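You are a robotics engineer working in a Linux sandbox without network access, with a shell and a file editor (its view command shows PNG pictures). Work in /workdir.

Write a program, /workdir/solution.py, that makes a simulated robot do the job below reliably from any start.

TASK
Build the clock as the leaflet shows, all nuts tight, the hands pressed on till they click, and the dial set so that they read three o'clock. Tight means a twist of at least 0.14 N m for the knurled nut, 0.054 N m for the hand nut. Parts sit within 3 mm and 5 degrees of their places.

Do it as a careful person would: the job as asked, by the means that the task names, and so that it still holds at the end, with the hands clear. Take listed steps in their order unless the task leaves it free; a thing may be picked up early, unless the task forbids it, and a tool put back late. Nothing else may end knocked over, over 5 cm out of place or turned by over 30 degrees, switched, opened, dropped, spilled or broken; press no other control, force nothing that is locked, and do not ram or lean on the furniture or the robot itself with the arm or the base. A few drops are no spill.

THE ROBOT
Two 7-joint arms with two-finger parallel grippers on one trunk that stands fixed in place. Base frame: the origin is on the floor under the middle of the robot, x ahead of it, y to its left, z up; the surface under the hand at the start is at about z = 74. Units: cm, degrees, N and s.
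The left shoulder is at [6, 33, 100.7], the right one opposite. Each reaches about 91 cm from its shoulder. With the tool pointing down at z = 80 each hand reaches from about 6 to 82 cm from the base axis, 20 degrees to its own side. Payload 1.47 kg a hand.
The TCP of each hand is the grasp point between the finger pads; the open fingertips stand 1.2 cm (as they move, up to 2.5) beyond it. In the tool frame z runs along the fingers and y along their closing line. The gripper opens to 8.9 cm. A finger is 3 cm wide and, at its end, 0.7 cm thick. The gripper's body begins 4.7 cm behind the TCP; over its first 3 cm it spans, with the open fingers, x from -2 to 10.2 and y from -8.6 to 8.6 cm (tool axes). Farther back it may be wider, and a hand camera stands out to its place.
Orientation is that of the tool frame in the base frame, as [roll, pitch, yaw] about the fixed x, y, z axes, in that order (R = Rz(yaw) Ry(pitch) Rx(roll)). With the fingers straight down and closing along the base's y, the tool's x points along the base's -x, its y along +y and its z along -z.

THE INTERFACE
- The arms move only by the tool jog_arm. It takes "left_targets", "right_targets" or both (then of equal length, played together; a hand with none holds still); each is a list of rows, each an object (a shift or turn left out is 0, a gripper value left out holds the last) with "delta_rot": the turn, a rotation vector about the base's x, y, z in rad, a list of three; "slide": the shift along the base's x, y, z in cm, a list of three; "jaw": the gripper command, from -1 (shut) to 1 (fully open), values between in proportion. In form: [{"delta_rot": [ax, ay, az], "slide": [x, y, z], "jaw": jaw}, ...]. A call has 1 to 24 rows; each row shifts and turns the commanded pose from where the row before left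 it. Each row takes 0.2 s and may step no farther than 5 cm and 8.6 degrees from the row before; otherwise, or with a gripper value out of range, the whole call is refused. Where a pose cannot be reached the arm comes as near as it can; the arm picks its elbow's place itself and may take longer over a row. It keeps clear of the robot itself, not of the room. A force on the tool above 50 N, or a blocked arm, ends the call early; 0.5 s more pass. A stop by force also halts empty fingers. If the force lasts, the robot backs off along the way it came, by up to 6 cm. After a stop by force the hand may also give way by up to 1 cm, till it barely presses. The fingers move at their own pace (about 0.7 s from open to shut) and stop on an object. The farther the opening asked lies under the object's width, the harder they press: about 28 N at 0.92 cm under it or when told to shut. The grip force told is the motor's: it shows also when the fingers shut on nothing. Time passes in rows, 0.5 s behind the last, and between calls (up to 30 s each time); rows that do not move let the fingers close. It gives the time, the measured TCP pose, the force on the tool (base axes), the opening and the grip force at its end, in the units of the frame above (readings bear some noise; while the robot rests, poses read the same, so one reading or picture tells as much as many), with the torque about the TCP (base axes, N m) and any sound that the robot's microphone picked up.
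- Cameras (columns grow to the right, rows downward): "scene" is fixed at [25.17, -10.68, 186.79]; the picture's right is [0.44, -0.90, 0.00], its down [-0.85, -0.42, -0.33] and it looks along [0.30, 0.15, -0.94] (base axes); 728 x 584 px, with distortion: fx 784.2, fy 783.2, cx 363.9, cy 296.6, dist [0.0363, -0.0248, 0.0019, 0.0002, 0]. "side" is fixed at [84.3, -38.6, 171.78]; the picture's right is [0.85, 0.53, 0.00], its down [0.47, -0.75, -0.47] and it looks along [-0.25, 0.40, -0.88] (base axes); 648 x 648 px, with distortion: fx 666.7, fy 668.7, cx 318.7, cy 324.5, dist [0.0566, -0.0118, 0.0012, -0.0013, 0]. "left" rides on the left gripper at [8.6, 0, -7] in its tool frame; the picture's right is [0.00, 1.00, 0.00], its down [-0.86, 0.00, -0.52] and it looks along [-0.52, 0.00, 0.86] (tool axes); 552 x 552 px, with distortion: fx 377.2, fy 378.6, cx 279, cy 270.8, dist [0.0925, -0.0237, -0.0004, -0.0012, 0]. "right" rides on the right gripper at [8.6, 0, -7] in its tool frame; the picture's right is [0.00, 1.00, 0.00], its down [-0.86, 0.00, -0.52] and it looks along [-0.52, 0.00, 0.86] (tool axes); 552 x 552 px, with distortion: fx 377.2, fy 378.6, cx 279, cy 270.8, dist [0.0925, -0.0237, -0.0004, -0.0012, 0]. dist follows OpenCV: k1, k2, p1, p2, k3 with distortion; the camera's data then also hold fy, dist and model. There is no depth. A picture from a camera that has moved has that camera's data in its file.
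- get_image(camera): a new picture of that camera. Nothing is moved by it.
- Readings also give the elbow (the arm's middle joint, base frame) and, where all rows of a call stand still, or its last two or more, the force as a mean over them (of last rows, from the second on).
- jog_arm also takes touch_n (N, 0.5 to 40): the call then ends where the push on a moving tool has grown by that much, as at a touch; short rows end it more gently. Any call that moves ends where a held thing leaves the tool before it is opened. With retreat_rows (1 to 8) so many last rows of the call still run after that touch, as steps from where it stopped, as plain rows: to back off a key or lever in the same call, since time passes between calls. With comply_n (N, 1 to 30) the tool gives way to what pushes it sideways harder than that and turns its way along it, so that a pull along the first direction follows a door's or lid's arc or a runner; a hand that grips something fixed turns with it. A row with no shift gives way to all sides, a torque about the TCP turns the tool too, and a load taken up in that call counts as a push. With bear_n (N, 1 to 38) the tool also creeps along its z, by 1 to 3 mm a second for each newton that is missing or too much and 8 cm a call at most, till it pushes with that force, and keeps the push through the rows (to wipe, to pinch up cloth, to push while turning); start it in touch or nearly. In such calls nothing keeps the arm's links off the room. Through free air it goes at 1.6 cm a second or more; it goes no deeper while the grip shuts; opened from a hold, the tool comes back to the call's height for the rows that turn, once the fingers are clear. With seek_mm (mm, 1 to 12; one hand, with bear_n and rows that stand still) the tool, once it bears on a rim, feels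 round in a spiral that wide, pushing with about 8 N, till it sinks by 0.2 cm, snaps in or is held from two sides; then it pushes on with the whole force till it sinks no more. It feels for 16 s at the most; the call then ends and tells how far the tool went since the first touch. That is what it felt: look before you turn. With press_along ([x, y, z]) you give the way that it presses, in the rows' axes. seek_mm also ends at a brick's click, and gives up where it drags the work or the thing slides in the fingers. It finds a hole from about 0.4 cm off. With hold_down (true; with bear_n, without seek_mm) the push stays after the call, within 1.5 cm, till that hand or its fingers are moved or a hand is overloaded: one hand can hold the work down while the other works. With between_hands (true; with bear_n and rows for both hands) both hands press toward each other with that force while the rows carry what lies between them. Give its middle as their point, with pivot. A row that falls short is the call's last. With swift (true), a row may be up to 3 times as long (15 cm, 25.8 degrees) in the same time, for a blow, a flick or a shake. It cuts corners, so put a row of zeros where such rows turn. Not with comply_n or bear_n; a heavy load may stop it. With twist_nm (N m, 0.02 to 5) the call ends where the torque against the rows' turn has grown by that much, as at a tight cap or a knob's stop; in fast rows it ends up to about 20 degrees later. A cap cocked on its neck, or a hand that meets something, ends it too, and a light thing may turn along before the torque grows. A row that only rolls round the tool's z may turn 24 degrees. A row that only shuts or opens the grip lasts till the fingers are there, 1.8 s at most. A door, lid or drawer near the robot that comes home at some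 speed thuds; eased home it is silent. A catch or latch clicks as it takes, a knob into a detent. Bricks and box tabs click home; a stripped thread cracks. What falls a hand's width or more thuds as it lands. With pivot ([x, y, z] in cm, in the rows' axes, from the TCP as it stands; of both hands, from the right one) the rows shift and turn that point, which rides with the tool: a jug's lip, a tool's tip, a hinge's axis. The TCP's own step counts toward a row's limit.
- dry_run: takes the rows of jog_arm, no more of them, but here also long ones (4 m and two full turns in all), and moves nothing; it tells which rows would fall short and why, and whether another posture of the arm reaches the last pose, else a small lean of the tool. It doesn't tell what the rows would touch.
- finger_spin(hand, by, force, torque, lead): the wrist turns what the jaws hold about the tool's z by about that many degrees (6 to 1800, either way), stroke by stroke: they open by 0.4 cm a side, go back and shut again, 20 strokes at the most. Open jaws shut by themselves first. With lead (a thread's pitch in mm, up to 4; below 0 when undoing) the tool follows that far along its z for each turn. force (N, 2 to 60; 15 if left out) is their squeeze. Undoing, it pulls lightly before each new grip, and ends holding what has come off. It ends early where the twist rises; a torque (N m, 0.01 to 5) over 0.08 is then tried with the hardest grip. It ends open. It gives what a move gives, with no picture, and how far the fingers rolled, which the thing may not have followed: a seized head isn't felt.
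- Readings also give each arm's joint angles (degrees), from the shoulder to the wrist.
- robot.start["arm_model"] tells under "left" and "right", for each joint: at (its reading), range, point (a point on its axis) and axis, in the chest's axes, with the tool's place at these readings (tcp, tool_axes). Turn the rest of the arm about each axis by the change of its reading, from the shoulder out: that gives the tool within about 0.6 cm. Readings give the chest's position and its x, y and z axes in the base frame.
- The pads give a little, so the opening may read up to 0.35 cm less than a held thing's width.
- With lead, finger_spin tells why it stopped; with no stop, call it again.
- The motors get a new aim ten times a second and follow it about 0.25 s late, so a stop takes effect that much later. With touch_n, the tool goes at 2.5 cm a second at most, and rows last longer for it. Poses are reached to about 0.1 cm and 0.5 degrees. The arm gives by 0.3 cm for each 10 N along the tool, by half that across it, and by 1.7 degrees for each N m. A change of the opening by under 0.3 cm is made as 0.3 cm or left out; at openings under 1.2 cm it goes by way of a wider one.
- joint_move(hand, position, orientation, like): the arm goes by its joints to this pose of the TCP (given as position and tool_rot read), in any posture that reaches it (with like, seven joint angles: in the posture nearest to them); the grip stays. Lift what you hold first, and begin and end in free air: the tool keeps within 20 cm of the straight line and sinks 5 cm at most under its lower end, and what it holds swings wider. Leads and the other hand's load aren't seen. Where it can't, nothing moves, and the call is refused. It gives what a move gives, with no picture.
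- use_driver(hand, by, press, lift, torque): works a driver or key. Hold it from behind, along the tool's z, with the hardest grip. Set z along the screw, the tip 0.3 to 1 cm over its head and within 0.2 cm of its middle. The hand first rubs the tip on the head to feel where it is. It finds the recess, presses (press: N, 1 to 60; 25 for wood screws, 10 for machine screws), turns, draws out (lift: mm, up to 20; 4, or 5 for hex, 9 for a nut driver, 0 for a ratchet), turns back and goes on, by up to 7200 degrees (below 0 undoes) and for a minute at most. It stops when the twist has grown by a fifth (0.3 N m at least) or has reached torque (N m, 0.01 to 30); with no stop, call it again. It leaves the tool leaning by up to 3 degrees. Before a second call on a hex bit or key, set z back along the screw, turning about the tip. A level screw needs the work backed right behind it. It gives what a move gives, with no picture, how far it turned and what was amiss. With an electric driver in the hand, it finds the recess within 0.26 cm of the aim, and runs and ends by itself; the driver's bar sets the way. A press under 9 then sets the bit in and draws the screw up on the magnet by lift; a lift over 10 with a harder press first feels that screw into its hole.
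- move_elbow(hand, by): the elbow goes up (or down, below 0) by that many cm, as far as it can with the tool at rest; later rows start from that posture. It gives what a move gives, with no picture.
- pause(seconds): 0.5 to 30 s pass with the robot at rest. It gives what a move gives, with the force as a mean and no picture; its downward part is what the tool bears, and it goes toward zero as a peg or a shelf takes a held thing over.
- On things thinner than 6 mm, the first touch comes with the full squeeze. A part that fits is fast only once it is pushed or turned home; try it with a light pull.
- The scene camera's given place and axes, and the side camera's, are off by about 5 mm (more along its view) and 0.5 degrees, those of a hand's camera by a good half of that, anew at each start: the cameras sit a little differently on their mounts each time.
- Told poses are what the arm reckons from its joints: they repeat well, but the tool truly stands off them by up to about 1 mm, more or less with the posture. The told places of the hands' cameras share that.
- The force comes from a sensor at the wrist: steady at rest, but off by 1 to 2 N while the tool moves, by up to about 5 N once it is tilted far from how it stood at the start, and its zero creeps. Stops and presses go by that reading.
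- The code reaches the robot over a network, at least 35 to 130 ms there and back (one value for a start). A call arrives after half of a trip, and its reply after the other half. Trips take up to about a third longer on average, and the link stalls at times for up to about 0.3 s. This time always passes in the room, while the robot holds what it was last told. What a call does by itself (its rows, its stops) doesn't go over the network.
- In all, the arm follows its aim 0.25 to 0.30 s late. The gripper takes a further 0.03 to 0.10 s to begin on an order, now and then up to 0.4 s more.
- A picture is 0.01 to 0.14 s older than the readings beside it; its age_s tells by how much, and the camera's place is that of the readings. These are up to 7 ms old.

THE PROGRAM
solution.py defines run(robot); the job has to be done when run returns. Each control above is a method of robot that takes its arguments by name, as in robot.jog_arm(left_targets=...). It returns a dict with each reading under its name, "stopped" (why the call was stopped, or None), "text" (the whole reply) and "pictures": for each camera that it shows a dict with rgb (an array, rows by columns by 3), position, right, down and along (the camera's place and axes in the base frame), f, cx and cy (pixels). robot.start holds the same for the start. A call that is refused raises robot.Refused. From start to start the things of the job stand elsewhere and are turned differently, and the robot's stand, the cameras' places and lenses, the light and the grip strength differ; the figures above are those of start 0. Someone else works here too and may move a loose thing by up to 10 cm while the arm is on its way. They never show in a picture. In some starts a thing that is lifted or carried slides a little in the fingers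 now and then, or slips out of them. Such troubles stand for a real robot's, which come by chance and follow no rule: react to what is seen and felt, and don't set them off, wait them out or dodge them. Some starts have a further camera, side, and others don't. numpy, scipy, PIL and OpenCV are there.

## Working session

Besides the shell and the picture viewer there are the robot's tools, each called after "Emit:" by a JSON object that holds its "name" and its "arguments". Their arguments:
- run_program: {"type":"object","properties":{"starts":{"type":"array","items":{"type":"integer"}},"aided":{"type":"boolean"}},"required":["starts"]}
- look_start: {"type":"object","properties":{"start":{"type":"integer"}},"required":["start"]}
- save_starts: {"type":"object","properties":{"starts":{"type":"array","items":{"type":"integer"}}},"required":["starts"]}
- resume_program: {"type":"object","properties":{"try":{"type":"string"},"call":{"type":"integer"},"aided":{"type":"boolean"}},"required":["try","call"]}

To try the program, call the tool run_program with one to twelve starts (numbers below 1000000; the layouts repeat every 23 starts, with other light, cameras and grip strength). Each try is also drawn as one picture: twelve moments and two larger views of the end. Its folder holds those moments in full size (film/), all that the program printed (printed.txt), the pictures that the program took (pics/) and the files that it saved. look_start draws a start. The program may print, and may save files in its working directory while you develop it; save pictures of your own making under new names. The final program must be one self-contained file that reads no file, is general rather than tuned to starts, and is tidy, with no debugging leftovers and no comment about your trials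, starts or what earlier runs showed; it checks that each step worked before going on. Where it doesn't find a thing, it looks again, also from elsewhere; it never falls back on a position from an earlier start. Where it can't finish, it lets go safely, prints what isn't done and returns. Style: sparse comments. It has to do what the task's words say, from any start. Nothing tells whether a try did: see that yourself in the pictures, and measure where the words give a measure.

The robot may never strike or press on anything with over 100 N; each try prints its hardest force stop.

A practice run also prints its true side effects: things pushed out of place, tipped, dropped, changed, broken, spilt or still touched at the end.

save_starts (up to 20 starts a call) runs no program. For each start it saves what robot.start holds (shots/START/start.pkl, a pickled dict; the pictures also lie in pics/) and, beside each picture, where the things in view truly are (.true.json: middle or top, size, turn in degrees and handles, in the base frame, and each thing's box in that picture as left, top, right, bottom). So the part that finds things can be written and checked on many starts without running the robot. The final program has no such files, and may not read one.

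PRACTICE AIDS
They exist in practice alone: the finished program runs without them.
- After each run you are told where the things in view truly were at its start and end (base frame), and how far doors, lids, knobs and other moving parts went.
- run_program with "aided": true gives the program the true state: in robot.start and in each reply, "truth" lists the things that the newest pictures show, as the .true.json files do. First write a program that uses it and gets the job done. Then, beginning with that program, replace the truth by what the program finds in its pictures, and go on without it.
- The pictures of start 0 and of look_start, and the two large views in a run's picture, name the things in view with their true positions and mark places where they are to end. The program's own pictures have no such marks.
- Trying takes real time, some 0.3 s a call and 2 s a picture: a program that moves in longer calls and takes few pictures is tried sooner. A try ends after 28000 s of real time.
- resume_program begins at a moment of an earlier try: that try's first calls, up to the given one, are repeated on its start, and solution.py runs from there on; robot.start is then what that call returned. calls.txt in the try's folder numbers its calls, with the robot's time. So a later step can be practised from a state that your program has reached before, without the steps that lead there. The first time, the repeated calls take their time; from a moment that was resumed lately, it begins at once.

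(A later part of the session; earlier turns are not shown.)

```bash
cd /workdir/dev; sed -n 1,350p src/g_job.py
```

```text
# ---------------------------------------------------------------- the job

@dataclass
class Step:
    """A part's place on the plinth. Heights are those of its foot."""
    kind: str
    at: tuple
    entry: float        # just over its pin
    rest: float         # where it stops when it is put on
    seat: float = None  # where it ends after screwing or pressing
    lead: float = 0
    torque: float = 0

    def __post_init__(self):
        self.seat = self.seat or self.rest


@dataclass
class Plan:
    cost: float
    thing: Thing
    arm: Arm
    grip: Grip
    hold: np.ndarray    # the tool's pose in the part's frame
    direct: bool        # whether the part can be fitted with this hold

    @property
    def tool(self):
        return self.thing.pose @ self.hold

    def load(self):
        return Load(self.thing.kind, inverse(self.hold), grip=self.grip, origin=self.tool)


def nut_step(at, stud_top):
    return Step("knurled nut", at, stud_top, stud_top - 0.63, stud_top - 1.22, 1.0, 0.22)


STEPS = [Step(kind, at, 11.5 if at == CENTRE_PIN else 6.6, 2.5) for kind, at in PINS.items()] + [
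    Step("front plate", CENTRE_PIN, 11.5, 6.8),
    nut_step(PILLARS[0], 8.4), nut_step(PILLARS[1], 8.4),
    Step("bell", BELL_PILLAR, 6.3, 4.6), nut_step(BELL_PILLAR, 7.65),
    Step("chapter ring", CENTRE_PIN, 8.5, 8.0),
    Step("hour hand", CENTRE_PIN, 11.5, 8.7, 8.5), Step("minute hand", CENTRE_PIN, 11.5, 9.7, 9.5),
    Step("hand nut", CENTRE_PIN, 11.5, 11.05, 10.55, 0.8, 0.11),
]
OVER_PINS = 12.7
UPRIGHT_REACH, FULL_REACH = 69.6, 88.0
TRIES = 12


class Workshop:
    """What is where on the table, and the plans that follow from it."""

    def __init__(self, robot):
        self.arms = [Arm(robot, side) for side in ("left", "right")]
        self.todo = list(STEPS)
        self.plinth = self.ground = None
        self.loose, self.fitted, self.doubts, self.misses = [], [], [], []
        self.handled, self.brought = set(), False
        self.was_bare = as_map(np.zeros(len(CELLS), bool))

    def other(self, arm):
        return self.arms[arm is self.arms[0]]

    def built(self):
        return [Thing(thing.kind, self.plinth.pose @ thing.pose) for thing in self.fitted]

    def large(self):
        return [self.plinth] + [thing for thing in self.loose if thing.kind in LARGE]

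    def clutter(self, but=None):
        things = [self.plinth, *self.built(), *(thing for thing in self.loose if thing is not but)]
        return np.vstack([self.ground.low] + [thing.cloud() for thing in things])

    def obstacles(self, near=None, but=None):
        cloud = np.vstack([self.ground.bulky, self.clutter(but)])
        return cloud if near is None else cloud[np.linalg.norm(cloud[:, :2] - near[:2], axis=1) < 34]

    def goal(self, step, height, yaw=0):
        return self.plinth.pose @ shift(*step.at, height) @ turn(Z, yaw)

    def in_place(self, thing, step):
        x, y, z = (inverse(self.goal(step, 0)) @ thing.pose)[:3, 3]
        leaning = np.radians(tilt(thing.pose)) * thing.shape.radius > 0.4
        return np.hypot(x, y) < 0.45 and step.seat - 0.5 < z < step.rest + 0.3 and not leaning

    # -------- looking

    def survey(self, variant):
        """Looks at the whole table from above with both hands, each time from slightly other places."""
        near, far, inner = ((42, 73, 9), (37, 66, 3), (48, 71, 15))[variant % 3]
        for arm in sorted(self.arms, key=lambda arm: -abs(arm.pose[1, 3])):
            arm.park()
        views = []
        for arm in self.arms:
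            arm.grip(OPEN)
            ys = np.linspace(arm.home[1, 3], np.sign(arm.home[1, 3]) * inner, 3)
            pictures = [arm.picture()]
            for x, y in [(near, y) for y in ys[1:]] + [(far, y) for y in ys[::-1]]:
                arm.swing(arm.lookout(x, y))
                pictures.append(arm.picture())
            arm.swing(arm.home)
            if arm.mount is None:
                arm.green = table_colour(pictures)
                mount, score = camera_mount(pictures, arm.green)
                arm.mount = mount if score > 0.5 else CAMERA
            views += [arm.view(picture) for picture in pictures]
        self.find_plinth(views)
        clock = [self.plinth] + self.built()
        within_reach = np.any([np.linalg.norm(CELLS - arm.shoulder, axis=1) < FULL_REACH for arm in self.arms], 0)
        self.loose = take_stock([step.kind for step in self.todo], views, clock, self.doubts, self.handled,
                                within_reach, self.was_bare)
        self.ground = Ground(views, clock + self.loose)
        self.was_bare |= self.ground.bare
        table = CELLS[morph(self.was_bare, cv2.MORPH_OPEN, 3).ravel()]
        for arm in self.arms:
            arm.edges = np.array([table.min(0), table.max(0)])

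    def find_plinth(self, views):
        poses = [thing.pose for thing in search("plinth", views, [], keep=2)[:1]]
        if self.fitted:
            poses = [pose @ turn(Z, 180 * (pose[:3, 0] @ self.plinth.pose[:3, 0] < 0)) for pose in poses]
            poses.append(self.plinth.pose)
        fits = [fit_clock(pose, self.fitted, min(views, key=lambda view: apart(view.pose, pose))) for pose in poses]
        if not fits or max(thing.score for thing in fits) < SEEN:
            raise Setback("the plinth is not to be seen")
        self.plinth = max(fits, key=Thing.credit)

    def track_plinth(self, view, load=None):
        found = fit_clock(self.plinth.pose, self.fitted, view, load)
        if found.score < SEEN:
            raise Setback("the plinth is not where it was")
        self.plinth = found

    def close_views(self, arm, thing):
        """A picture from where the hand stands; of a puzzling thing, before it one with the hand rolled aside."""
        views, start = [], arm.pose
        if thing.puzzling:
            sides = [np.array([start @ turn(Z, roll) for roll in range(way, 10 * way, way)]) for way in (10, -10)]
            boxes, cloud = swept_boxes(OPEN, OPEN), self.obstacles(thing.middle)
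            free = [poses[np.isfinite(tool_costs(arm, self.other(arm), poses, [], boxes, cloud).cumsum())] for poses in sides]
            for pose in max(free, key=len)[-1:]:
                arm.go(pose)
                views.append(arm.look())
                arm.go(start)
        return views + [arm.look()]

    def track(self, thing, views, first):
        """Measures a loose part anew and tells whether it lies as before."""
        kind, toppled = thing.kind, tilt(thing.pose) > 25
        tops = [None] if thing.astray else tops_under(kind, thing.middle, self.large())
        found = settle(kind, thing.pose, views, tops, 0.6)
        if first and kind not in LARGE:
            found = likeliest([found, identify(kind, found.pose, views, tops)], views)
        if first and found.score < SURE:
            found = likeliest([found, *search_nearby(found, views)], views)
        if kind in NUTS and found.pose[2, 2] * (1 if collar_shows(found, views) else -1) > 0.9:
            found = settle(kind, flipped(kind, found.pose, views[-1]), views, tops, 0.6)
        last = windows(thing.shape, found.pose, views[-1:])
        score = min(found.score, 1.6 * agreement(thing.shape, found.pose[None], last, 0.1)[0])
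        least = 0.27 if toppled or thing.astray or not first else 0.4
        if score < least - 0.06 * min(2, sum(thing.resembles(doubt) for doubt in self.doubts)):
            self.doubts.append(thing)
            raise Setback(f"the {kind} is not where it was seen")
        shifted = np.linalg.norm(found.middle - thing.middle)
        turned = np.degrees(np.linalg.norm(rotation_between(thing.pose, found.pose)))
        thing.pose, thing.score, thing.astray = found.pose, found.score, found.astray
        return shifted < 1.0 and turned < 10

    def search_clock(self, step):
        """Looks closely for a part that has come to lie somewhere on the clock, and returns it or None."""
        arm = min(self.arms, key=lambda arm: np.linalg.norm(arm.shoulder - self.plinth.pose[:2, 3]))
        self.other(arm).park()
        views = []
        for x, y, _ in apply(self.plinth.pose, [(-8, 3, 0), (0, -6, 0), (8, 3, 0)]):
            arm.swing(arm.lookout(min(x, 72), y, 106))
            views.append(arm.look())
            self.track_plinth(views[-1])
        return search_astray(step.kind, views, [self.plinth] + self.built(), self.doubts)

    def inspect(self, view, step, yaw, height):
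        """How the part sits in its place, in the plinth's frame; None if it is not to be seen there."""
        shape, goal = SHAPES[step.kind], self.goal(step, height, yaw)
        views = windows(shape, goal, [view])
        if not views:
            return None
        if step.kind in POINTERS:
            goal = best_yaw(shape, goal, views, np.arange(-180, 180, 2), 0.1)
        ring = step.kind == "chapter ring"
        spread = (0.1, 0.1, 0.25 if ring else 0.1, 0, 0, shape.period and 2)
        pose, score = fit(shape, goal, views, spread, grains_for(step.kind, goal, views, 0.6))
        least = {"chapter ring": 0.45, "centre wheel": 0.12}.get(step.kind, SEEN + 0.1 * (step.kind in POINTERS))
        if score < least or ring and (pose - goal)[2, 3] > 0.27:
            return None
        return Thing(step.kind, inverse(self.plinth.pose) @ pose, score)

    # -------- planning

    def fitting_costs(self, arm, step, tools):
        grip, axis = GRIPS[step.kind], self.goal(step, 0)[:3, 3]
        cloud = self.obstacles(axis)
        cloud = cloud[np.linalg.norm(cloud[:, :2] - axis[:2], axis=1) > 0.85]
        beside = [shift(z=OVER_PINS - step.seat) @ tools]
        costs = tool_costs(arm, self.other(arm), tools, beside, swept_boxes(grip.width, grip.width + 0.9), cloud)
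        cameras = (tools @ CAMERA)[:, :2, 3]
        return costs + np.linalg.norm(cameras - self.plinth.pose[:2, 3], axis=1) / 12

    def picking_costs(self, arm, thing, grip, holds):
        tools = thing.pose @ holds
        leans = np.degrees(np.arccos(np.clip(-tools[:, 2, 2], -1, 1)))
        costs, use = np.full(len(holds), np.inf), leans < (72 if thing.kind == "bell" else 62)
        beside = [tools[use] @ shift(z=-POISED), shift(z=LIFT) @ tools[use]]
        costs[use] = tool_costs(arm, self.other(arm), tools[use], beside, swept_boxes(grip.width, grip.opening),
                                self.obstacles(thing.middle, but=thing))
        for miss in self.misses:
            costs += 4 * ((np.linalg.norm(tools[:, :3, 3] - miss[:3, 3], axis=1) < 1.5)
                          & (np.sum(tools[:, :3, :3] * miss[:3, :3], axis=(1, 2)) > 2.8))
        return costs + leans / 30 + 0.2 * (apart(arm.pose, arm.home) < 1)

    def direct_costs(self, arm, step, holds):
        """The cost of fitting the part with each hold."""
        period, pitches = SHAPES[step.kind].period, pitches_of(holds)
        costs, use = np.full(len(holds), np.inf), np.abs(pitches) <= GRIPS[step.kind].steepest
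        for yaw in range(0, 360, period or 360):
            costs[use] = np.minimum(costs[use], self.fitting_costs(arm, step, self.goal(step, step.seat, yaw) @ holds[use]))
        if not period:
            costs = np.repeat(costs.reshape(-1, AZIMUTHS).min(1), AZIMUTHS)
        return costs + np.abs(pitches) / 8

    def plan_pick(self, thing, step, cramped=False):
        """A grasp that also fits the part if there is one, else one that puts it down in a better way; or None."""
        families = [] if cramped else [grasps(thing)]
        if cramped or tilt(thing.pose) > 25:
            families += pinches(thing, cramped)
        plans = []
        for arm in self.arms:
            for grip, holds, costs in families:
                costs = costs + self.picking_costs(arm, thing, grip, holds)
                if grip is GRIPS[thing.kind]:
                    direct = costs + self.direct_costs(arm, step, holds)
                    plans.append(Plan(direct.min(), thing, arm, grip, holds[direct.argmin()], True))
                pitches = pitches_of(holds)
                costs += np.abs(pitches) / 30 + righting_cost(thing.kind, least_leans(thing.kind, holds)) + (14 if grip.offset else 7)
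                for pitch in set(pitches[np.isfinite(costs)]):
                    best = np.where(pitches == pitch, costs, np.inf).argmin()
                    plans.append(Plan(costs[best], thing, arm, grip, holds[best], False))
        for plan in sorted(plans, key=lambda plan: plan.cost):
            if np.isfinite(plan.cost) and (plan.direct or next(self.rests(plan.arm, step, plan.load(), thing), None) is not None):
                return plan
        return None if cramped else self.plan_pick(thing, step, True)

    def plan_fit(self, arm, step):
        """The yaw on the plinth at which the held part is best put on, or None."""
        grip, load = GRIPS[step.kind], arm.held
        if load.grip is not grip or abs(load.pitch) > grip.steepest + 4:
            return None
        yaws = np.arange(0, 360, load.shape.period or 10)
        tools = np.array([self.goal(step, step.seat, yaw) for yaw in yaws]) @ inverse(load.pose)
        costs = self.fitting_costs(arm, step, tools) - 0.2 * tools[:, :3, 0] @ arm.pose[:3, 0]
        return yaws[costs.argmin()] if np.isfinite(costs.min()) else None

    def rests(self, arm, step, load, but=None):
        """Yields tool poses for putting a held part on the bare table, as upright as may be and in easy reach."""
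        cloud, target = self.obstacles(but=but), self.goal(step, 0)[:2, 3]
        bare = self.ground.bare & (height_map(cloud) == TABLE)
        room = cv2.distanceTransform(np.pad(bare, 1).astype(np.uint8), cv2.DIST_L2, 3)[1:-1, 1:-1]
        fitter = min(self.arms, key=lambda arm: np.linalg.norm(arm.shoulder - target))
        cells = CELLS[(room.ravel() > 2) & (CELLS % 3 == 0).all(1) & (np.abs(CELLS[:, 1]) < 45)]
        distances = np.linalg.norm(cells - fitter.shoulder, axis=1)
        awkward = np.maximum(0, np.abs(distances - 47) - 10) / 4 + np.linalg.norm(cells - target, axis=1) / 40
        boxes, options = swept_boxes(load.grip.width, load.grip.opening), []
        for lean in (np.clip(load.pitch, -52, 74), 0, 30, 45, 55, 62, 70, -20, -28, -35, -42):
            part = aimed(0, lean) @ load.pose
            foot = apply(part, load.shape.cloud)[:, 2].min()
            fall = max(0, foot - lowest_point(aimed(0, lean), boxes) + 0.12)
            base = shift(*-apply(part, load.shape.middle)[:2], TABLE + fall - foot) @ aimed(0, lean)
            options.append((righting_cost(load.kind, tilt(part)) + 4 * fall, base))
        for trouble, base in sorted(options, key=lambda option: option[0]):
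            tools = np.tile([turn(Z, yaw) @ base for yaw in range(0, 360, 30)], (len(cells), 1, 1))
            tools[:, :2, 3] += np.repeat(cells, 12, 0)
            outline = apply(load.pose, load.shape.cloud[::len(load.shape.cloud) // 60 + 1])
            margins = room[cell_index(outline @ tools[:, :3, :3].transpose(0, 2, 1) + tools[:, None, :3, 3])].min(1)
            costs = np.repeat(awkward, 12) + np.maximum(0, (8 if trouble > 10 else 6) - margins) / 2
            costs -= 0.15 * np.sum(tools[:, :3, :3] * load.origin[:3, :3], axis=(1, 2))
            order = np.argsort(costs, kind="stable")
            order = order[(margins[order] > 1.5) & (np.repeat(distances, 12)[order] < 66)]
            for batch in np.array_split(order[:720], 6):
                beside = [shift(z=LIFT) @ tools[batch], tools[batch] @ shift(z=-LIFT)]
                total = costs[batch] + tool_costs(arm, self.other(arm), tools[batch], beside, boxes, cloud)
                yield from (tools[batch[i]] for i in np.argsort(total)[:4] if np.isfinite(total[i]))


class Job(Workshop):
    """The moves that build the clock."""

    # -------- a part in the fingers

    def gauge(self, arm, view, leaning=False):
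        """Measures how the part sits in the fingers."""
        load = arm.held
        pose = view.tool @ load.pose
        across = np.cross(view.tool[:3, 1], pose[:3, 2])
        across /= np.linalg.norm(across)
        axes = frame(apply(view.tool, (0, 0, tip(load.grip.width) - 0.5)),
                     np.c_[across, np.cross(pose[:3, 2], across), pose[:3, 2]])
        views = windows(load.shape, pose, [view])
        spin, sway = load.shape.period and 1.0, 4 if load.grip.high - load.grip.low < 0.8 else 1
        spread = (0.2, 0.1, 0.1, sway, 3, 2 * spin) if leaning else (0.12, 0.05, 0, 0, 0, 1.5 * spin)
        pose, load.score = fit(load.shape, pose, views, spread, grains_for(load.kind, pose, views, 1.0)[-3:], axes)
        load.pose = load.gauged = inverse(view.tool) @ pose
        load.view = view

    def recheck(self, arm):
        """Takes a picture, and allows for it if the part has slid or turned in the fingers."""
        load, view = arm.held, arm.look()
        shape, grip = load.shape, load.grip
        slide, likeness = slide_between(shape, load.gauged, load.view, view, max(0.6, grip.high - grip.low))
        if likeness > 0.35:
            load.pose = inverse(view.tool) @ shift(z=-slide * (abs(slide) > 0.12)) @ view.tool @ load.gauged
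        pose = view.tool @ load.pose
        views = windows(shape, pose, [view])
        grains = grains_for(load.kind, pose, views, 1.0)[-3:]
        spread = (0.15, 0.05, 0.15, 3, 5, shape.period and (3 if load.kind in LARGE else 8))
        turned, score = fit(shape, pose, views, spread, grains, view.tool @ shift(z=tip(grip.width) - 0.5))
        if score > max(0.45, agreement(shape, pose[None], views, grains[-1])[0] + 0.22):
            load.pose = load.gauged = inverse(view.tool) @ turned
            load.view = view
        return view

    def pick(self, step):
        """Takes up a loose part for this step and returns the arm that holds it."""
        things = [thing for thing in self.loose if thing.kind == step.kind]
        if not things:
            self.doubts = [doubt for doubt in self.doubts if doubt.kind != step.kind]
            raise Setback(f"no {step.kind} is to be seen")
        for _ in range(4):
            plans = [plan for thing in things if (plan := self.plan_pick(thing, step))]
            if not plans:
                self.doubts += things
                raise Setback(f"the {step.kind} cannot be grasped where it lies")
            plan = min(plans, key=lambda plan: plan.cost - 8 * plan.thing.credit())
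            self.other(plan.arm).park()
            plan.arm.travel(plan.arm.standing_back(plan.tool), opening=OPEN)
            views = self.close_views(plan.arm, plan.thing)
            if self.track(plan.thing, views, True):
                plan.arm.go(plan.tool @ shift(z=-POISED), opening=plan.grip.opening)
                if self.track(plan.thing, views + [plan.arm.look()], False) and plan.arm.reach([plan.tool])[0][0]:
```

```bash
cd /workdir/dev; sed -n 351,702p src/g_job.py
```

```text
                    self.grasp(plan)
                    return plan.arm
            things = [plan.thing]
        raise Setback(f"the {step.kind} does not lie still")

    def close_on(self, arm, tool, grip):
        """Goes in along the tool and shuts the fingers; tells whether something of the right width is between them."""
        arm.go(tool @ shift(z=-3.5))
        arm.glide(tool, step=0.7, touch_n=7)
        return apart(arm.pose, tool) < 0.45 and abs(arm.grip(0) - grip.width) < 0.4

    def grasp(self, plan):
        arm, thing, lean = plan.arm, plan.thing, tilt(plan.thing.pose)
        # A flat ring on the bare table is caught only by fingertips that brush the table.
        flat = thing.kind == "chapter ring" and thing.pose[2, 3] < TABLE + 0.2
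        if not self.close_on(arm, shift(z=-0.17 * flat) @ plan.tool, plan.grip):
            self.misses.append(plan.tool)
            raise Setback(f"the fingers missed the {thing.kind}")
        self.loose.remove(thing)
        self.handled.add(thing.kind)
        arm.held = plan.load()
        arm.held.pose = shift(z=(inverse(arm.pose) @ plan.tool)[2, 3]) @ arm.held.pose
        if lean < 25:
            self.gauge(arm, arm.look(), lean > 1)
        else:
            arm.held.gauged, arm.held.view = arm.held.pose, arm.look()
        # On the clock, other parts may overhang the fingers.
        way = Z / 8 - plan.tool[:3, 2] if thing.astray and plan.tool[2, 2] > -0.95 else Z
        if not arm.lift(LIFT if way is Z else POISED + 1, 1.0, way):
            arm.glide(plan.tool, step=0.5, touch_n=15)
            self.let_go(arm, plan.grip.opening)
            self.doubts.append(thing)
            raise Setback(f"the {thing.kind} is caught on something")

    def carry(self, arm, *goals):
        """Takes the held part to the first of the goals that has a low way, else over the top to the first of all."""
        clutter = self.clutter()
        for goal in goals:
            if (path := low_path(arm, self.other(arm), goal, clutter, self.ground)) is not None:
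                if not arm.follow(path):
                    break
                arm.go(goal, step=2.0)
                return goal
        arm.travel(goals[0])
        return goals[0]

    def set_down(self, arm, step):
        """Puts the held part on a free spot of the table, or else back where it lay; tells whether it stands."""
        load = arm.held
        for _ in range(3):
            rests = list(islice(self.rests(arm, step, load), 8)) or [load.origin]
            alike = [rest for rest in rests if abs(rest[2, 2] - rests[0][2, 2]) < 0.01]
            tool = shift(z=-LIFT) @ self.carry(arm, *(shift(z=LIFT) @ rest for rest in alike))
            arm.glide(shift(z=1.2) @ tool, step=0.8, touch_n=5)
            arm.glide(shift(z=-0.15) @ tool, step=0.2, touch_n=3.5)
            if arm.pose[2, 3] < tool[2, 3] + 1.1:
                break
            self.ground.bare[as_map(np.linalg.norm(CELLS - tool[:2, 3], axis=1) < 5)] = False
        self.let_go(arm, load.grip.opening)
        pose = tool @ load.pose
        self.loose.append(Thing(load.kind, shift(*pose[:2, 3], TABLE) @ turn(Z, heading(pose)), 0.5))
        arm.go(shift(z=0.15) @ arm.pose, shift(z=0.15) @ arm.pose @ shift(z=-LIFT), step=1.2)
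        return tilt(pose) <= STEADY[load.kind]

    def let_go(self, arm, opening):
        arm.held = None
        arm.grip(opening)

    def draw_near(self):
        """Slides the plinth a little by its long pin if a pillar stands too far off for an upright hand."""
        pillars = apply(self.plinth.pose, at_height([*PILLARS, BELL_PILLAR], 0))[:, :2]

        def farthest(slide):
            return np.min([np.linalg.norm(pillars + slide - arm.shoulder, axis=1) for arm in self.arms], 0).max()

        slides = [slide for length in (1.5, 2.5, 3.5, 4.3) for slide in spokes(24)[:, :2] * length
                  if farthest(slide) < UPRIGHT_REACH - 0.5]
        if farthest(0) < UPRIGHT_REACH or not slides or len(self.todo) < 4:
            return
        around = cKDTree(np.vstack([self.ground.low, self.ground.bulky] + [thing.cloud() for thing in self.loose])[:, :2])
        foot = self.plinth.pieces()[0][:, :2]
        slide = max(slides, key=lambda slide: min(2.5, around.query(foot + slide)[0].min()) - np.linalg.norm(slide) / 4)
        grip, pin = Grip(0.48, 8.9, 11), apply(self.plinth.pose, (*CENTRE_PIN, 0))
        arm = min(self.arms, key=lambda arm: np.linalg.norm(arm.shoulder - pin[:2]))
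        facing = np.degrees(np.arctan2(*(arm.shoulder - pin[:2])[::-1]))
        hold = shift(*CENTRE_PIN, grip.low + tip(grip.width)) @ aimed(facing + 90 - heading(self.plinth.pose))
        self.other(arm).park()
        arm.travel(shift(z=5) @ self.plinth.pose @ hold, opening=4.0)
        self.track_plinth(arm.look())
        held = self.close_on(arm, self.plinth.pose @ hold, grip)
        if held:
            arm.glide(shift(*slide) @ arm.pose, step=0.3, touch_n=20)
        arm.grip(4.0)
        arm.go(shift(z=5) @ arm.pose)
        self.survey(0)

    # -------- putting a part on

    def aim(self, arm, step, yaw, height):
        return self.goal(step, height, yaw) @ inverse(arm.held.pose)

    def height(self, arm):
        return (inverse(self.plinth.pose) @ arm.pose @ arm.held.pose)[2, 3]

    def lower(self, arm, step):
        """Lets the part down its pin under a light push; tells whether it got to its rest."""
        ring = step.kind == "chapter ring"
        push = {"bear_n": 3 if ring else 4, "press_along": [0, 0, -1]}
        remedies = ["seek"] * 2 if step.lead else ["circle" if ring else "seek", "wiggle"] * 2
        gap = self.height(arm) - step.rest
        # A nut sinks so little that its height counts only once it has felt round for the stud.
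        enough = -np.inf if step.lead else 0.2
        for _ in range(18):
            arm.jog([{}] * int(np.clip(6 * gap + 3, 3, 24)), comply_n=2, **push)
            before, gap = gap, self.height(arm) - step.rest
            if gap < -0.5:
                return False
            if before - gap > 0.12:
                continue
            if gap > 0.2 or step.lead and len(remedies) < 2:
                self.recheck(arm)
                gap = self.height(arm) - step.rest
            if gap < enough:
                return True
            if not remedies:
                break
            remedy, enough = remedies.pop(0), 0.35
            if remedy == "seek" and (step.lead or gap > step.entry - step.rest - 0.45):
                if "held from two sides" not in str(arm.jog([{}] * 3, seek_mm=3, **push)):
                    enough = 0.22
            elif remedy == "circle":
                spiral = np.vstack([spokes(11) * 0.1, spokes(11) * 0.2, [0, 0, 0]])
                arm.jog([jog_row(slide) for slide in np.diff(spiral, axis=0, prepend=0)], comply_n=2.5, **push)
            else:
                swing = Z * np.radians(0.5 if step.kind in LARGE else 2.0)
                pivot = (arm.pose @ arm.held.pose)[:3, 3] - arm.pose[:3, 3]
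                rows = [jog_row(0 * Z, way * swing) for way in [1] * 4 + [-1] * 8 + [1] * 4]
                arm.jog(rows, comply_n=2, pivot=pivot.tolist(), **push)
            gap = self.height(arm) - step.rest
        return False

    def put_on(self, arm, step, yaw):
        """Puts the held part on its pin and keeps hold of it."""
        self.carry(arm, self.aim(arm, step, yaw, OVER_PINS))
        self.brought = True
        for _ in range(2):
            self.track_plinth(self.recheck(arm), arm.held)
            arm.go(self.aim(arm, step, yaw, OVER_PINS))
            if step.entry < OVER_PINS - 2:
                arm.go(self.aim(arm, step, yaw, step.entry + 0.9), step=1.0, touch_n=6)
                self.track_plinth(self.recheck(arm), arm.held)
            arm.go(self.aim(arm, step, yaw, step.entry + 0.8), self.aim(arm, step, yaw, step.entry + 0.25), step=0.4)
            if self.lower(arm, step):
                # The part on its pin tells more exactly than any picture where the plinth stands.
                error = (arm.pose @ arm.held.pose - self.goal(step, 0))[:2, 3]
                self.plinth.pose = shift(*error) @ self.plinth.pose
                return
            if not arm.lift(step.entry + 1.2 - self.height(arm), 0.4, comply_n=2):
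                # What would lift the clock is on its pin.
                arm.jog([{}] * 5, bear_n=4, comply_n=2, press_along=[0, 0, -1])
                return
            arm.go(shift(z=OVER_PINS - self.height(arm)) @ arm.pose)
        raise Setback(f"the {step.kind} does not go onto its pin")

    def place(self, step):
        """Fetches a part and puts it on; returns the arm, its hold of the part, and the part's yaw on the plinth."""
        for _ in range(5):
            arm = self.pick(step)
            if (yaw := self.plan_fit(arm, step)) is not None:
                hold = inverse(arm.held.pose)
                self.put_on(arm, step, yaw)
                return arm, hold, yaw
            if not self.set_down(arm, step):
                self.survey(0)
        raise Setback(f"no grasp was found with which the {step.kind} can be fitted")

    def feel_for(self, step):
        """Like place, for a part that is in its place already; None if the fingers do not find it there."""
        grip, holds, costs = grasps(Thing(step.kind, self.goal(step, step.rest)))
        holds, costs = holds[pitches_of(holds) == 0], costs[pitches_of(holds) == 0]
        options = [(costs + self.fitting_costs(arm, step, self.goal(step, step.seat) @ holds), arm) for arm in self.arms]
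        costs, arm = min(options, key=lambda option: option[0].min())
        if not np.isfinite(costs.min()):
            return None
        hold = holds[costs.argmin()]
        self.other(arm).park()
        arm.travel(self.goal(step, OVER_PINS) @ hold, opening=4.5 + grip.offset / 2)
        self.track_plinth(arm.look())
        arm.go(self.goal(step, OVER_PINS) @ hold, opening=grip.width + 1.0)
        if self.close_on(arm, self.goal(step, step.rest) @ hold, grip):
            return arm, hold, 0
        self.withdraw(arm, step)
        return None

    def withdraw(self, arm, step):
        """Opens the fingers, lifts them over the pins and takes a picture."""
        opening, top = GRIPS[step.kind].width + 0.9, self.plinth.pose[2, 3] + OVER_PINS + 3.5
        self.let_go(arm, max(opening, arm.read("opening")))
        arm.go(shift(z=2.0) @ arm.pose, step=0.8)
        arm.go(shift(z=max(2.0, top - arm.pose[2, 3])) @ arm.pose, opening=max(4.5, opening))
        return arm.look()

    # -------- making it fast

    def screw(self, arm, step, hold):
        """Runs the nut down till the twist has risen to the torque wanted."""
        self.let_go(arm, GRIPS[step.kind].width + 0.8)
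        spot = frame(self.goal(step, step.rest)[:3, 3]) @ turn(Z, heading(arm.pose @ inverse(hold)))
        arm.glide(spot @ shift(*-hold[:2, 3]) @ hold, step=0.3, touch_n=5)
        rolled = 0
        while rolled < 360 * (10 * (step.rest - step.seat) / step.lead + 2):
            stopped = arm.command("finger_spin", hand=arm.side, by=1100, lead=step.lead, torque=step.torque)
            rolled += max(90, abs(arm.reply["fingers rolled"]))
            if "torque" in str(stopped):
                return
            if stopped:
                break
        raise Setback(f"the {step.kind} does not come tight")

    def true_up(self, arm, step, hold, view, height, within):
        """Turns a part on its pin till it points as the leaflet shows."""
        grip = GRIPS[step.kind]
        for _ in range(8):
            if (seen := self.inspect(view, step, 0, height)) is None:
                break
            error = wrap(heading(seen.pose))
            if abs(error) < within:
                return
            # The fingers keep clear of the arms or the blade, and of as much of the clock as they can.
            turned = np.clip(error, -40, 40)
            start = self.goal(step, height + 0.03, turned)
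            arm.go(shift(z=3.5) @ start @ hold, opening=grip.width + 0.9)
            if not self.close_on(arm, start @ hold, grip):
                break
            arm.go(*(start @ turn(Z, -turned * share) @ hold for share in (0.25, 0.5, 0.75, 1)))
            view = self.withdraw(arm, step)
        raise Setback(f"the {step.kind} does not point the right way")

    def press(self, arm, step):
        """Presses a hand home with the fingertips on its boss; tells whether it clicked."""
        gap = 0.75
        x, y = arm.pose[:2, 0]
        boss = frame(self.goal(step, step.rest + 1.0)[:3, 3]) @ aimed(np.degrees(np.arctan2(y, x))) @ shift(z=-tip(gap))
        arm.go(shift(z=3.2) @ boss, opening=1.5)
        arm.go(shift(z=0.4) @ boss, step=1.0)
        arm.grip(gap)
        for force in (8, 16, 24, 32, 38, None):
            if force:
                arm.jog([{}] * 5, bear_n=force, comply_n=3)
            else:
                arm.jog([jog_row(-0.06 * Z)] * 4 + [{}] * 2)
            if clicked := "snap" in str(arm.reply.get("heard")):
                break
        arm.glide(shift(z=0.5 + 0.07 * max(0, arm.read("force")[2])) @ arm.pose, step=0.5, comply_n=3)
        return clicked

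    def is_fast(self, arm, step, hold):
        """Tries a hand with a light pull."""
        tool = self.goal(step, step.seat + 0.1) @ hold
        arm.go(shift(z=3.5) @ tool, opening=GRIPS[step.kind].width + 0.9)
        if not self.close_on(arm, tool, GRIPS[step.kind]):
            return False
        resists = arm.glide(shift(z=0.5) @ tool, step=0.05, touch_n=3) is not None
        arm.glide(tool, step=0.1, touch_n=6)
        return resists

    def perform(self, step, placed):
        arm, hold, yaw = placed
        if step.lead:
            self.screw(arm, step, hold)
        view = self.withdraw(arm, step)
        if step.kind in POINTERS:
            self.true_up(arm, step, hold, view, step.rest, 1.8)
        elif not self.inspect(view, step, yaw, step.seat) and (step.kind == "chapter ring" or not step.lead):
            if step.kind == "chapter ring" or not (placed := self.feel_for(step)):
                raise Setback(f"the {step.kind} is not in its place")
            self.withdraw(placed[0], step)
        if step.seat < step.rest and not step.lead:
            fast = self.press(arm, step)
            view = self.withdraw(arm, step)
            if not fast:
                fast = self.is_fast(arm, step, hold)
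                view = self.withdraw(arm, step)
            if not fast:
                raise Setback(f"the {step.kind} does not click home")
            self.true_up(arm, step, hold, view, step.seat, 2.8)
        self.fitted.append(Thing(step.kind, shift(*step.at, step.seat) @ turn(Z, yaw)))

    # -------- the whole

    def clear_hands(self, step):
        for arm in self.arms:
            if arm.held:
                self.set_down(arm, step)
            elif arm.mount is not None and arm.pose[2, 3] < CRUISE - 3:
                arm.grip(min(OPEN, arm.read("opening") + 1.0))
                arm.glide(arm.pose @ shift(z=-LIFT), step=1.0)

    def start_over(self, step, setbacks):
        """Takes stock anew. If the part may be on the clock, looks there, and takes hold of it if it is in its place."""
        self.clear_hands(step)
        self.survey(max(0, setbacks - 1))
        self.draw_near()
        wanted = sum(other.kind == step.kind for other in self.todo)
        weakest = sorted([thing.credit() for thing in self.loose if thing.kind == step.kind] + [0] * wanted)[-wanted]
        if not (self.brought or step.kind in self.handled and weakest < SURE):
            return None
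        found = self.search_clock(step)
        there = found and self.in_place(found, step)
        astray = found and not there and found.credit() > weakest
        doubtful = max(weakest, found.credit() if astray else 0) < SURE
        placed = self.feel_for(step) if there or doubtful and (self.brought or not weakest) else None
        self.brought = placed is not None
        if astray and not placed:
            self.loose = [thing for thing in self.loose if thing.kind != found.kind
                          or np.linalg.norm(thing.middle - found.middle) > found.shape.radius] + [found]
        return placed

    def leave(self, step):
        """Frees and parks both hands; a part that cannot be carried off is lowered where it is."""
        for attempt in range(4):
            try:
                for arm in self.arms:
                    if arm.held and attempt > 1:
                        arm.glide(shift(z=TABLE - arm.pose[2, 3]) @ arm.pose, step=0.4, touch_n=4)
                        self.let_go(arm, arm.held.grip.opening)
                self.clear_hands(step)
                for arm in self.arms:
                    arm.park()
                return
            except Setback as setback:
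                print(f"setback: {setback}")

    def build(self):
        setbacks = 0
        while self.todo and setbacks < TRIES:
            step = self.todo[0]
            try:
                placed = self.start_over(step, setbacks) if setbacks or self.plinth is None else None
                self.perform(step, placed or self.place(step))
                print(f"fitted the {step.kind}")
                self.todo.pop(0)
                setbacks, self.brought = 0, False
            except Setback as setback:
                print(f"setback: {setback}")
                setbacks += 1
        self.leave(step)
        print("not done: " + ", ".join(step.kind for step in self.todo) if self.todo else "the clock is built")


def run(robot):
    Job(robot).build()
```

```bash
cd /workdir/dev; cat ts.py; cat layruns.json; cat hook.py; cat build.sh; ls ../runs
```

```text
# inventory on surveys of runs: ts.py RUN[:firstpic] ...
from rv import *
def stock(r,n0=0):
    N=[n for n in pics(r) if n>=n0][:12]; V=[pic(r,n) for n in N]; T=all_truth(V); t0=time.time()
    J=job(r,n0)
    if not n0: J.handled=set(); J.fitted=[]; J.todo=STEPS; J.was_bare[:]=False
    else: J.was_bare=job(r,1).was_bare
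    J.find_plinth(V); C=[J.plinth]+J.built(); F=take_stock([s.kind for s in J.todo],V,C,[],J.handled|({J.todo[0].kind} if n0 else set()),np.any([np.linalg.norm(CELLS-(6,y),axis=1)<88 for y in (33,-33)],0),J.was_bare); t1=time.time(); out=[]
    J.loose=F; J.ground=Ground(V,C+F); F=F+C[:1]; used=[]
    for t in T:
        k=t['kind']
        if k not in SHAPES or (t['centre'][2]>78 and k!='plinth'): continue
        sh=SHAPES[k]; c=(sh.cloud.min(0)+sh.cloud.max(0))/2
        G=sorted([f for f in F if f.kind==k],key=lambda f:np.linalg.norm(apply(f.pose,c)-t['centre']))
        if not G or np.linalg.norm(apply(G[0].pose,c)-t['centre'])>4: out.append(k+' MISSING'); continue
        f=G[0]; used.append(f); e=np.linalg.norm(apply(f.pose,c)-t['centre']); y=wrap(heading(f.pose)-t['yaw'],sh.period) if sh.period else 0
        if e>.45 or abs(y)>3 or abs(tilt(f.pose)-t['tilt'])>3 or f.score<.45 or t['tilt']>20: out.append('%s s%.2f e%.1f y%.0f t%.0f/%s'%(k[:8],f.score,e,y,tilt(f.pose),t['tilt']))
    out+=['FALSE %s s%.2f %s'%(f.kind,f.score,f.middle.round()) for f in F if f not in used]
    print(r,n0,'%.0fs'%(t1-t0),'; '.join(out),flush=True); return J,V
if __name__=='__main__':
  for a in sys.argv[1:]:
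    r,_,n=a.partition(':'); J,V=stock(r,int(n or 0))
    if not n: pickle.dump(([(f.kind,f.pose,f.score) for f in [J.plinth]+J.loose],J.ground),open('stock/%d.pkl'%(int(r.split('start')[1])%23+46),'wb'))
{"0": "025_start92", "4": "021_start73", "2": "025_start94", "5": "025_start97", "6": "015_start52", "12": "025_start104", "1": "021_start70", "3": "025_start95", "7": "019_start53", "11": "017_start57", "13": "019_start82", "14": "019_start60", "8": "025_start100", "9": "021_start78", "10": "025_start102", "17": "024_start86", "18": "024_start87", "19": "024_start88", "20": "024_start89", "21": "024_start90", "22": "025_start114"}

# ================================================================ development hook
import pickle, time, traceback, json, os, resource
CFG = json.load(open('/workdir/dev/cfg.json'))
np.set_printoptions(precision=2, suppress=True, linewidth=200)
_NAME = {'clock plinth': 'plinth', 'wheel board': 'board', 'spring barrel': 'barrel', 'clock anchor': 'anchor', 'clock bell': 'bell'}
_T = open('trace.txt', 'w', buffering=1)
TRIES = CFG.get('skip') or TRIES
_S = dict(n=0, t=0, truth=[], pics=0, depth=0, all=[])
_print = print
def note(*a): _print(*a, file=_T)
def print(*a):
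    note('##', *a)
    if not str(a[0]).startswith(('fitted', '  ', 'setback')): _print('[%d]' % _S['n'], ' '.join(map(str, a))[:40])

class Proxy:
    def __init__(s, robot, start): s.r, s.start, s.Refused = robot, start, robot.Refused
    def __getattr__(s, name):
        def call(**k):
            try: r = getattr(s.r, name)(**k)
            except s.Refused as e:
                note('   .refused', name, e); raise
            _S['n'] += 1; _S['t'] = r.get('t', _S['t'])
            if name == 'get_image':
                _S['pics'] += 1; _S['truth'] = [t for t in r.get('truth') or [] if 'centre' in t]; _S['all'] += _S['truth']
                p = r['pictures'][k['camera']]; p['n'] = _S['n']
                pickle.dump((dict(p, rgb=cv2.imencode('.png', p['rgb'])[1]), _S['truth'], {q: v for q, v in r.items() if q not in ('pictures', 'truth', 'text')}), open('p%04d.pkl' % _S['n'], 'wb'))
                note('   .%d pic %s' % (_S['n'], k['camera']))
                return r
            h = k.get('hand') or ('left' if 'left_targets' in k else 'right')
            rows = k.get(h + '_targets', [])
            o = {q: (np.round(v, 1).tolist() if isinstance(v, list) else v) for q, v in k.items() if q not in ('hand', h + '_targets', 'orientation', 'position', 'like', 'press_along')}
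            note('   .%d %.0fs %s %s%d %s p%s F%s w%.2f J%s %s %s' % (_S['n'], _S['t'], name[:5], h[0], len(rows), o or '', np.array(r[h + '_position']), np.array(r[h + '_force']).round(1), r[h + '_opening'],
                 np.array(r[h + '_joint angles']).round().astype(int).tolist(), 'STOP ' + r['stopped'] if r['stopped'] else '', 'HEARD ' + str(r['heard']) if r.get('heard') else ''))
            if name == 'finger_spin' or 'seek_mm' in k: note('    ', {q: v for q, v in r.items() if q not in ('text', 'pictures', 'truth', 't', 'stopped') and not q.startswith(('left', 'right', 'chest'))})
            return r
        return call

def versus(kind, pose, pool=None):
    sh = SHAPES[kind]; c = (sh.cloud.min(0) + sh.cloud.max(0)) / 2; p = apply(pose, c)
    C = [t for t in (pool or _S['truth']) if _NAME.get(t['name'], t['name']) == kind]
    o = '%s at %s y%.0f t%.0f' % (kind, pose[:3, 3], heading(pose), tilt(pose))
    if not C: return o
    t = min(C[::-1], key=lambda t: np.linalg.norm(p - t['centre']))
    return o + ' | err %s y%.1f true tilt %s foot %s' % (p - t['centre'], wrap(heading(pose) - t['yaw'], sh.period) if sh.period else 0, t['tilt'], t['foot_top_z'][0])

def after(cls, name, report):
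    old = getattr(cls, name)
    def new(self, *a, **k):
        t0 = time.process_time(); out = old(self, *a, **k)
        note('%s(%.1fs):' % (name, time.process_time() - t0), report(self, out, *a, **k)); return out
    setattr(cls, name, new)

exec(open('/workdir/dev/reports.py').read())

def snapshot(job):
    robots = [a.robot for a in job.arms]
    for a in job.arms: a.robot = None; a.reply = {k: v for k, v in a.reply.items() if k not in ('pictures',)}
    pickle.dump({k: ([dict(a.__dict__, held=None) for a in v] if k == 'arms' else plain(v)) for k, v in job.__dict__.items()}, open('state%d.pkl' % _S['n'], 'wb'))
    for a, r in zip(job.arms, robots): a.robot = r
def plain(v):
    if isinstance(v, list): return [plain(x) for x in v]
    if isinstance(v, (Thing, Step, Ground)): return ('@', type(v).__name__, {k: plain(x) for k, x in v.__dict__.items()})
    return v
def unplain(v):
    if isinstance(v, list): return [unplain(x) for x in v]
    if isinstance(v, tuple) and v and isinstance(v[0], str) and v[0] == '@':
        o = object.__new__(globals()[v[1]]); o.__dict__.update({k: unplain(x) for k, x in v[2].items()}); return o
    return v
_place = Job.place
def place(self, step):
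    note('\n=== %s (call %d, %.0fs, cpu %.0f)' % (step.kind, _S['n'], _S['t'], time.process_time())); snapshot(self)
    _S['left'] = len(self.todo)
    if len(STEPS) - len(self.todo) >= CFG.get('until', 99): raise KeyboardInterrupt
    return _place(self, step)
Job.place = place

def upgrade(j):
    if j.ground is not None and j.ground.bare.ndim==1:
        j.ground.bare=np.pad(j.ground.bare.reshape(74,-1),((0,0),(10,7)))
    if getattr(j,'was_bare',None) is None or not j.was_bare.any():
        j.was_bare=j.ground.bare.copy() if j.ground is not None else as_map(np.zeros(len(CELLS),bool))
    table=CELLS[morph(j.was_bare,cv2.MORPH_OPEN,3).ravel()] if j.was_bare.any() else CELLS
    for a in j.arms: a.edges=np.array([table.min(0),table.max(0)])
    return j
def run(robot):
    try:
        if 'arm_model' in robot.start and not CFG.get('state'): job = Job(Proxy(robot, robot.start))
        else:
            st = pickle.load(open('/workdir/runs/' + CFG['state'], 'rb')); job = object.__new__(Job); px = Proxy(robot, robot.start)
            _S['n'] = int(CFG['state'].split('state')[1][:-4])
            job.__dict__.update({k: unplain(v) for k, v in st.items()}); job.arms = [object.__new__(Arm) for _ in range(2)]
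            job.todo = STEPS[-len(job.todo):]; job.brought = False
            for a, d in zip(job.arms, st['arms']): a.__dict__.update(d); a.robot = px
            upgrade(job)
        job.build()
        while CFG.get('skip') and job.todo and job.todo[0].kind != 'front plate':
            print('SKIP', job.todo.pop(0).kind); job.brought = False
            if job.todo: job.build()
    except KeyboardInterrupt: pass
    except Exception:
        note(traceback.format_exc()); _print(traceback.format_exc()[-700:])
    _print('calls %d pics %d sim %.0fs cpu %.0fs mem %dMB' % (_S['n'], _S['pics'], _S['t'], time.process_time(), resource.getrusage(0).ru_maxrss / 1024))
#!/bin/bash
# build.sh [dev]: concatenates src/*.py into dev/clock.py and solution.py
cd /workdir/dev; cat src/*.py > clock.py
if [ "$1" = dev ]; then cat clock.py hook.py > ../solution.py; elif [ "$1" = final ]; then cp clock.py ../solution.py; fi
003_start13
004_start29
005_start20
006_start20
008_start46
008_start47
008_start48
008_start49
008_start50
008_start51
008_start52
008_start58
008_start61
008_start63
008_start64
008_start67
009_start58
010_start58
011_start58
012_start58
014_start46
014_start50
015_start48
015_start51
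015_start52
015_start58
016_start47
016_start49
016_start53
016_start57
016_start59
016_start60
017_start47
017_start53
017_start57
017_start60
018_start60
019_start53
019_start60
019_start72
019_start82
020_start53
021_start70
021_start73
021_start77
021_start78
021_start79
022_start70
023_start84
023_start85
024_start71
024_start86
024_start87
024_start88
024_start89
024_start90
024_start91
025_start100
025_start102
025_start104
025_start114
025_start92
025_start94
025_start95
025_start97
026_start115
026_start118
026_start119
026_start122
026_start124
026_start128
026_start132
026_start136
```

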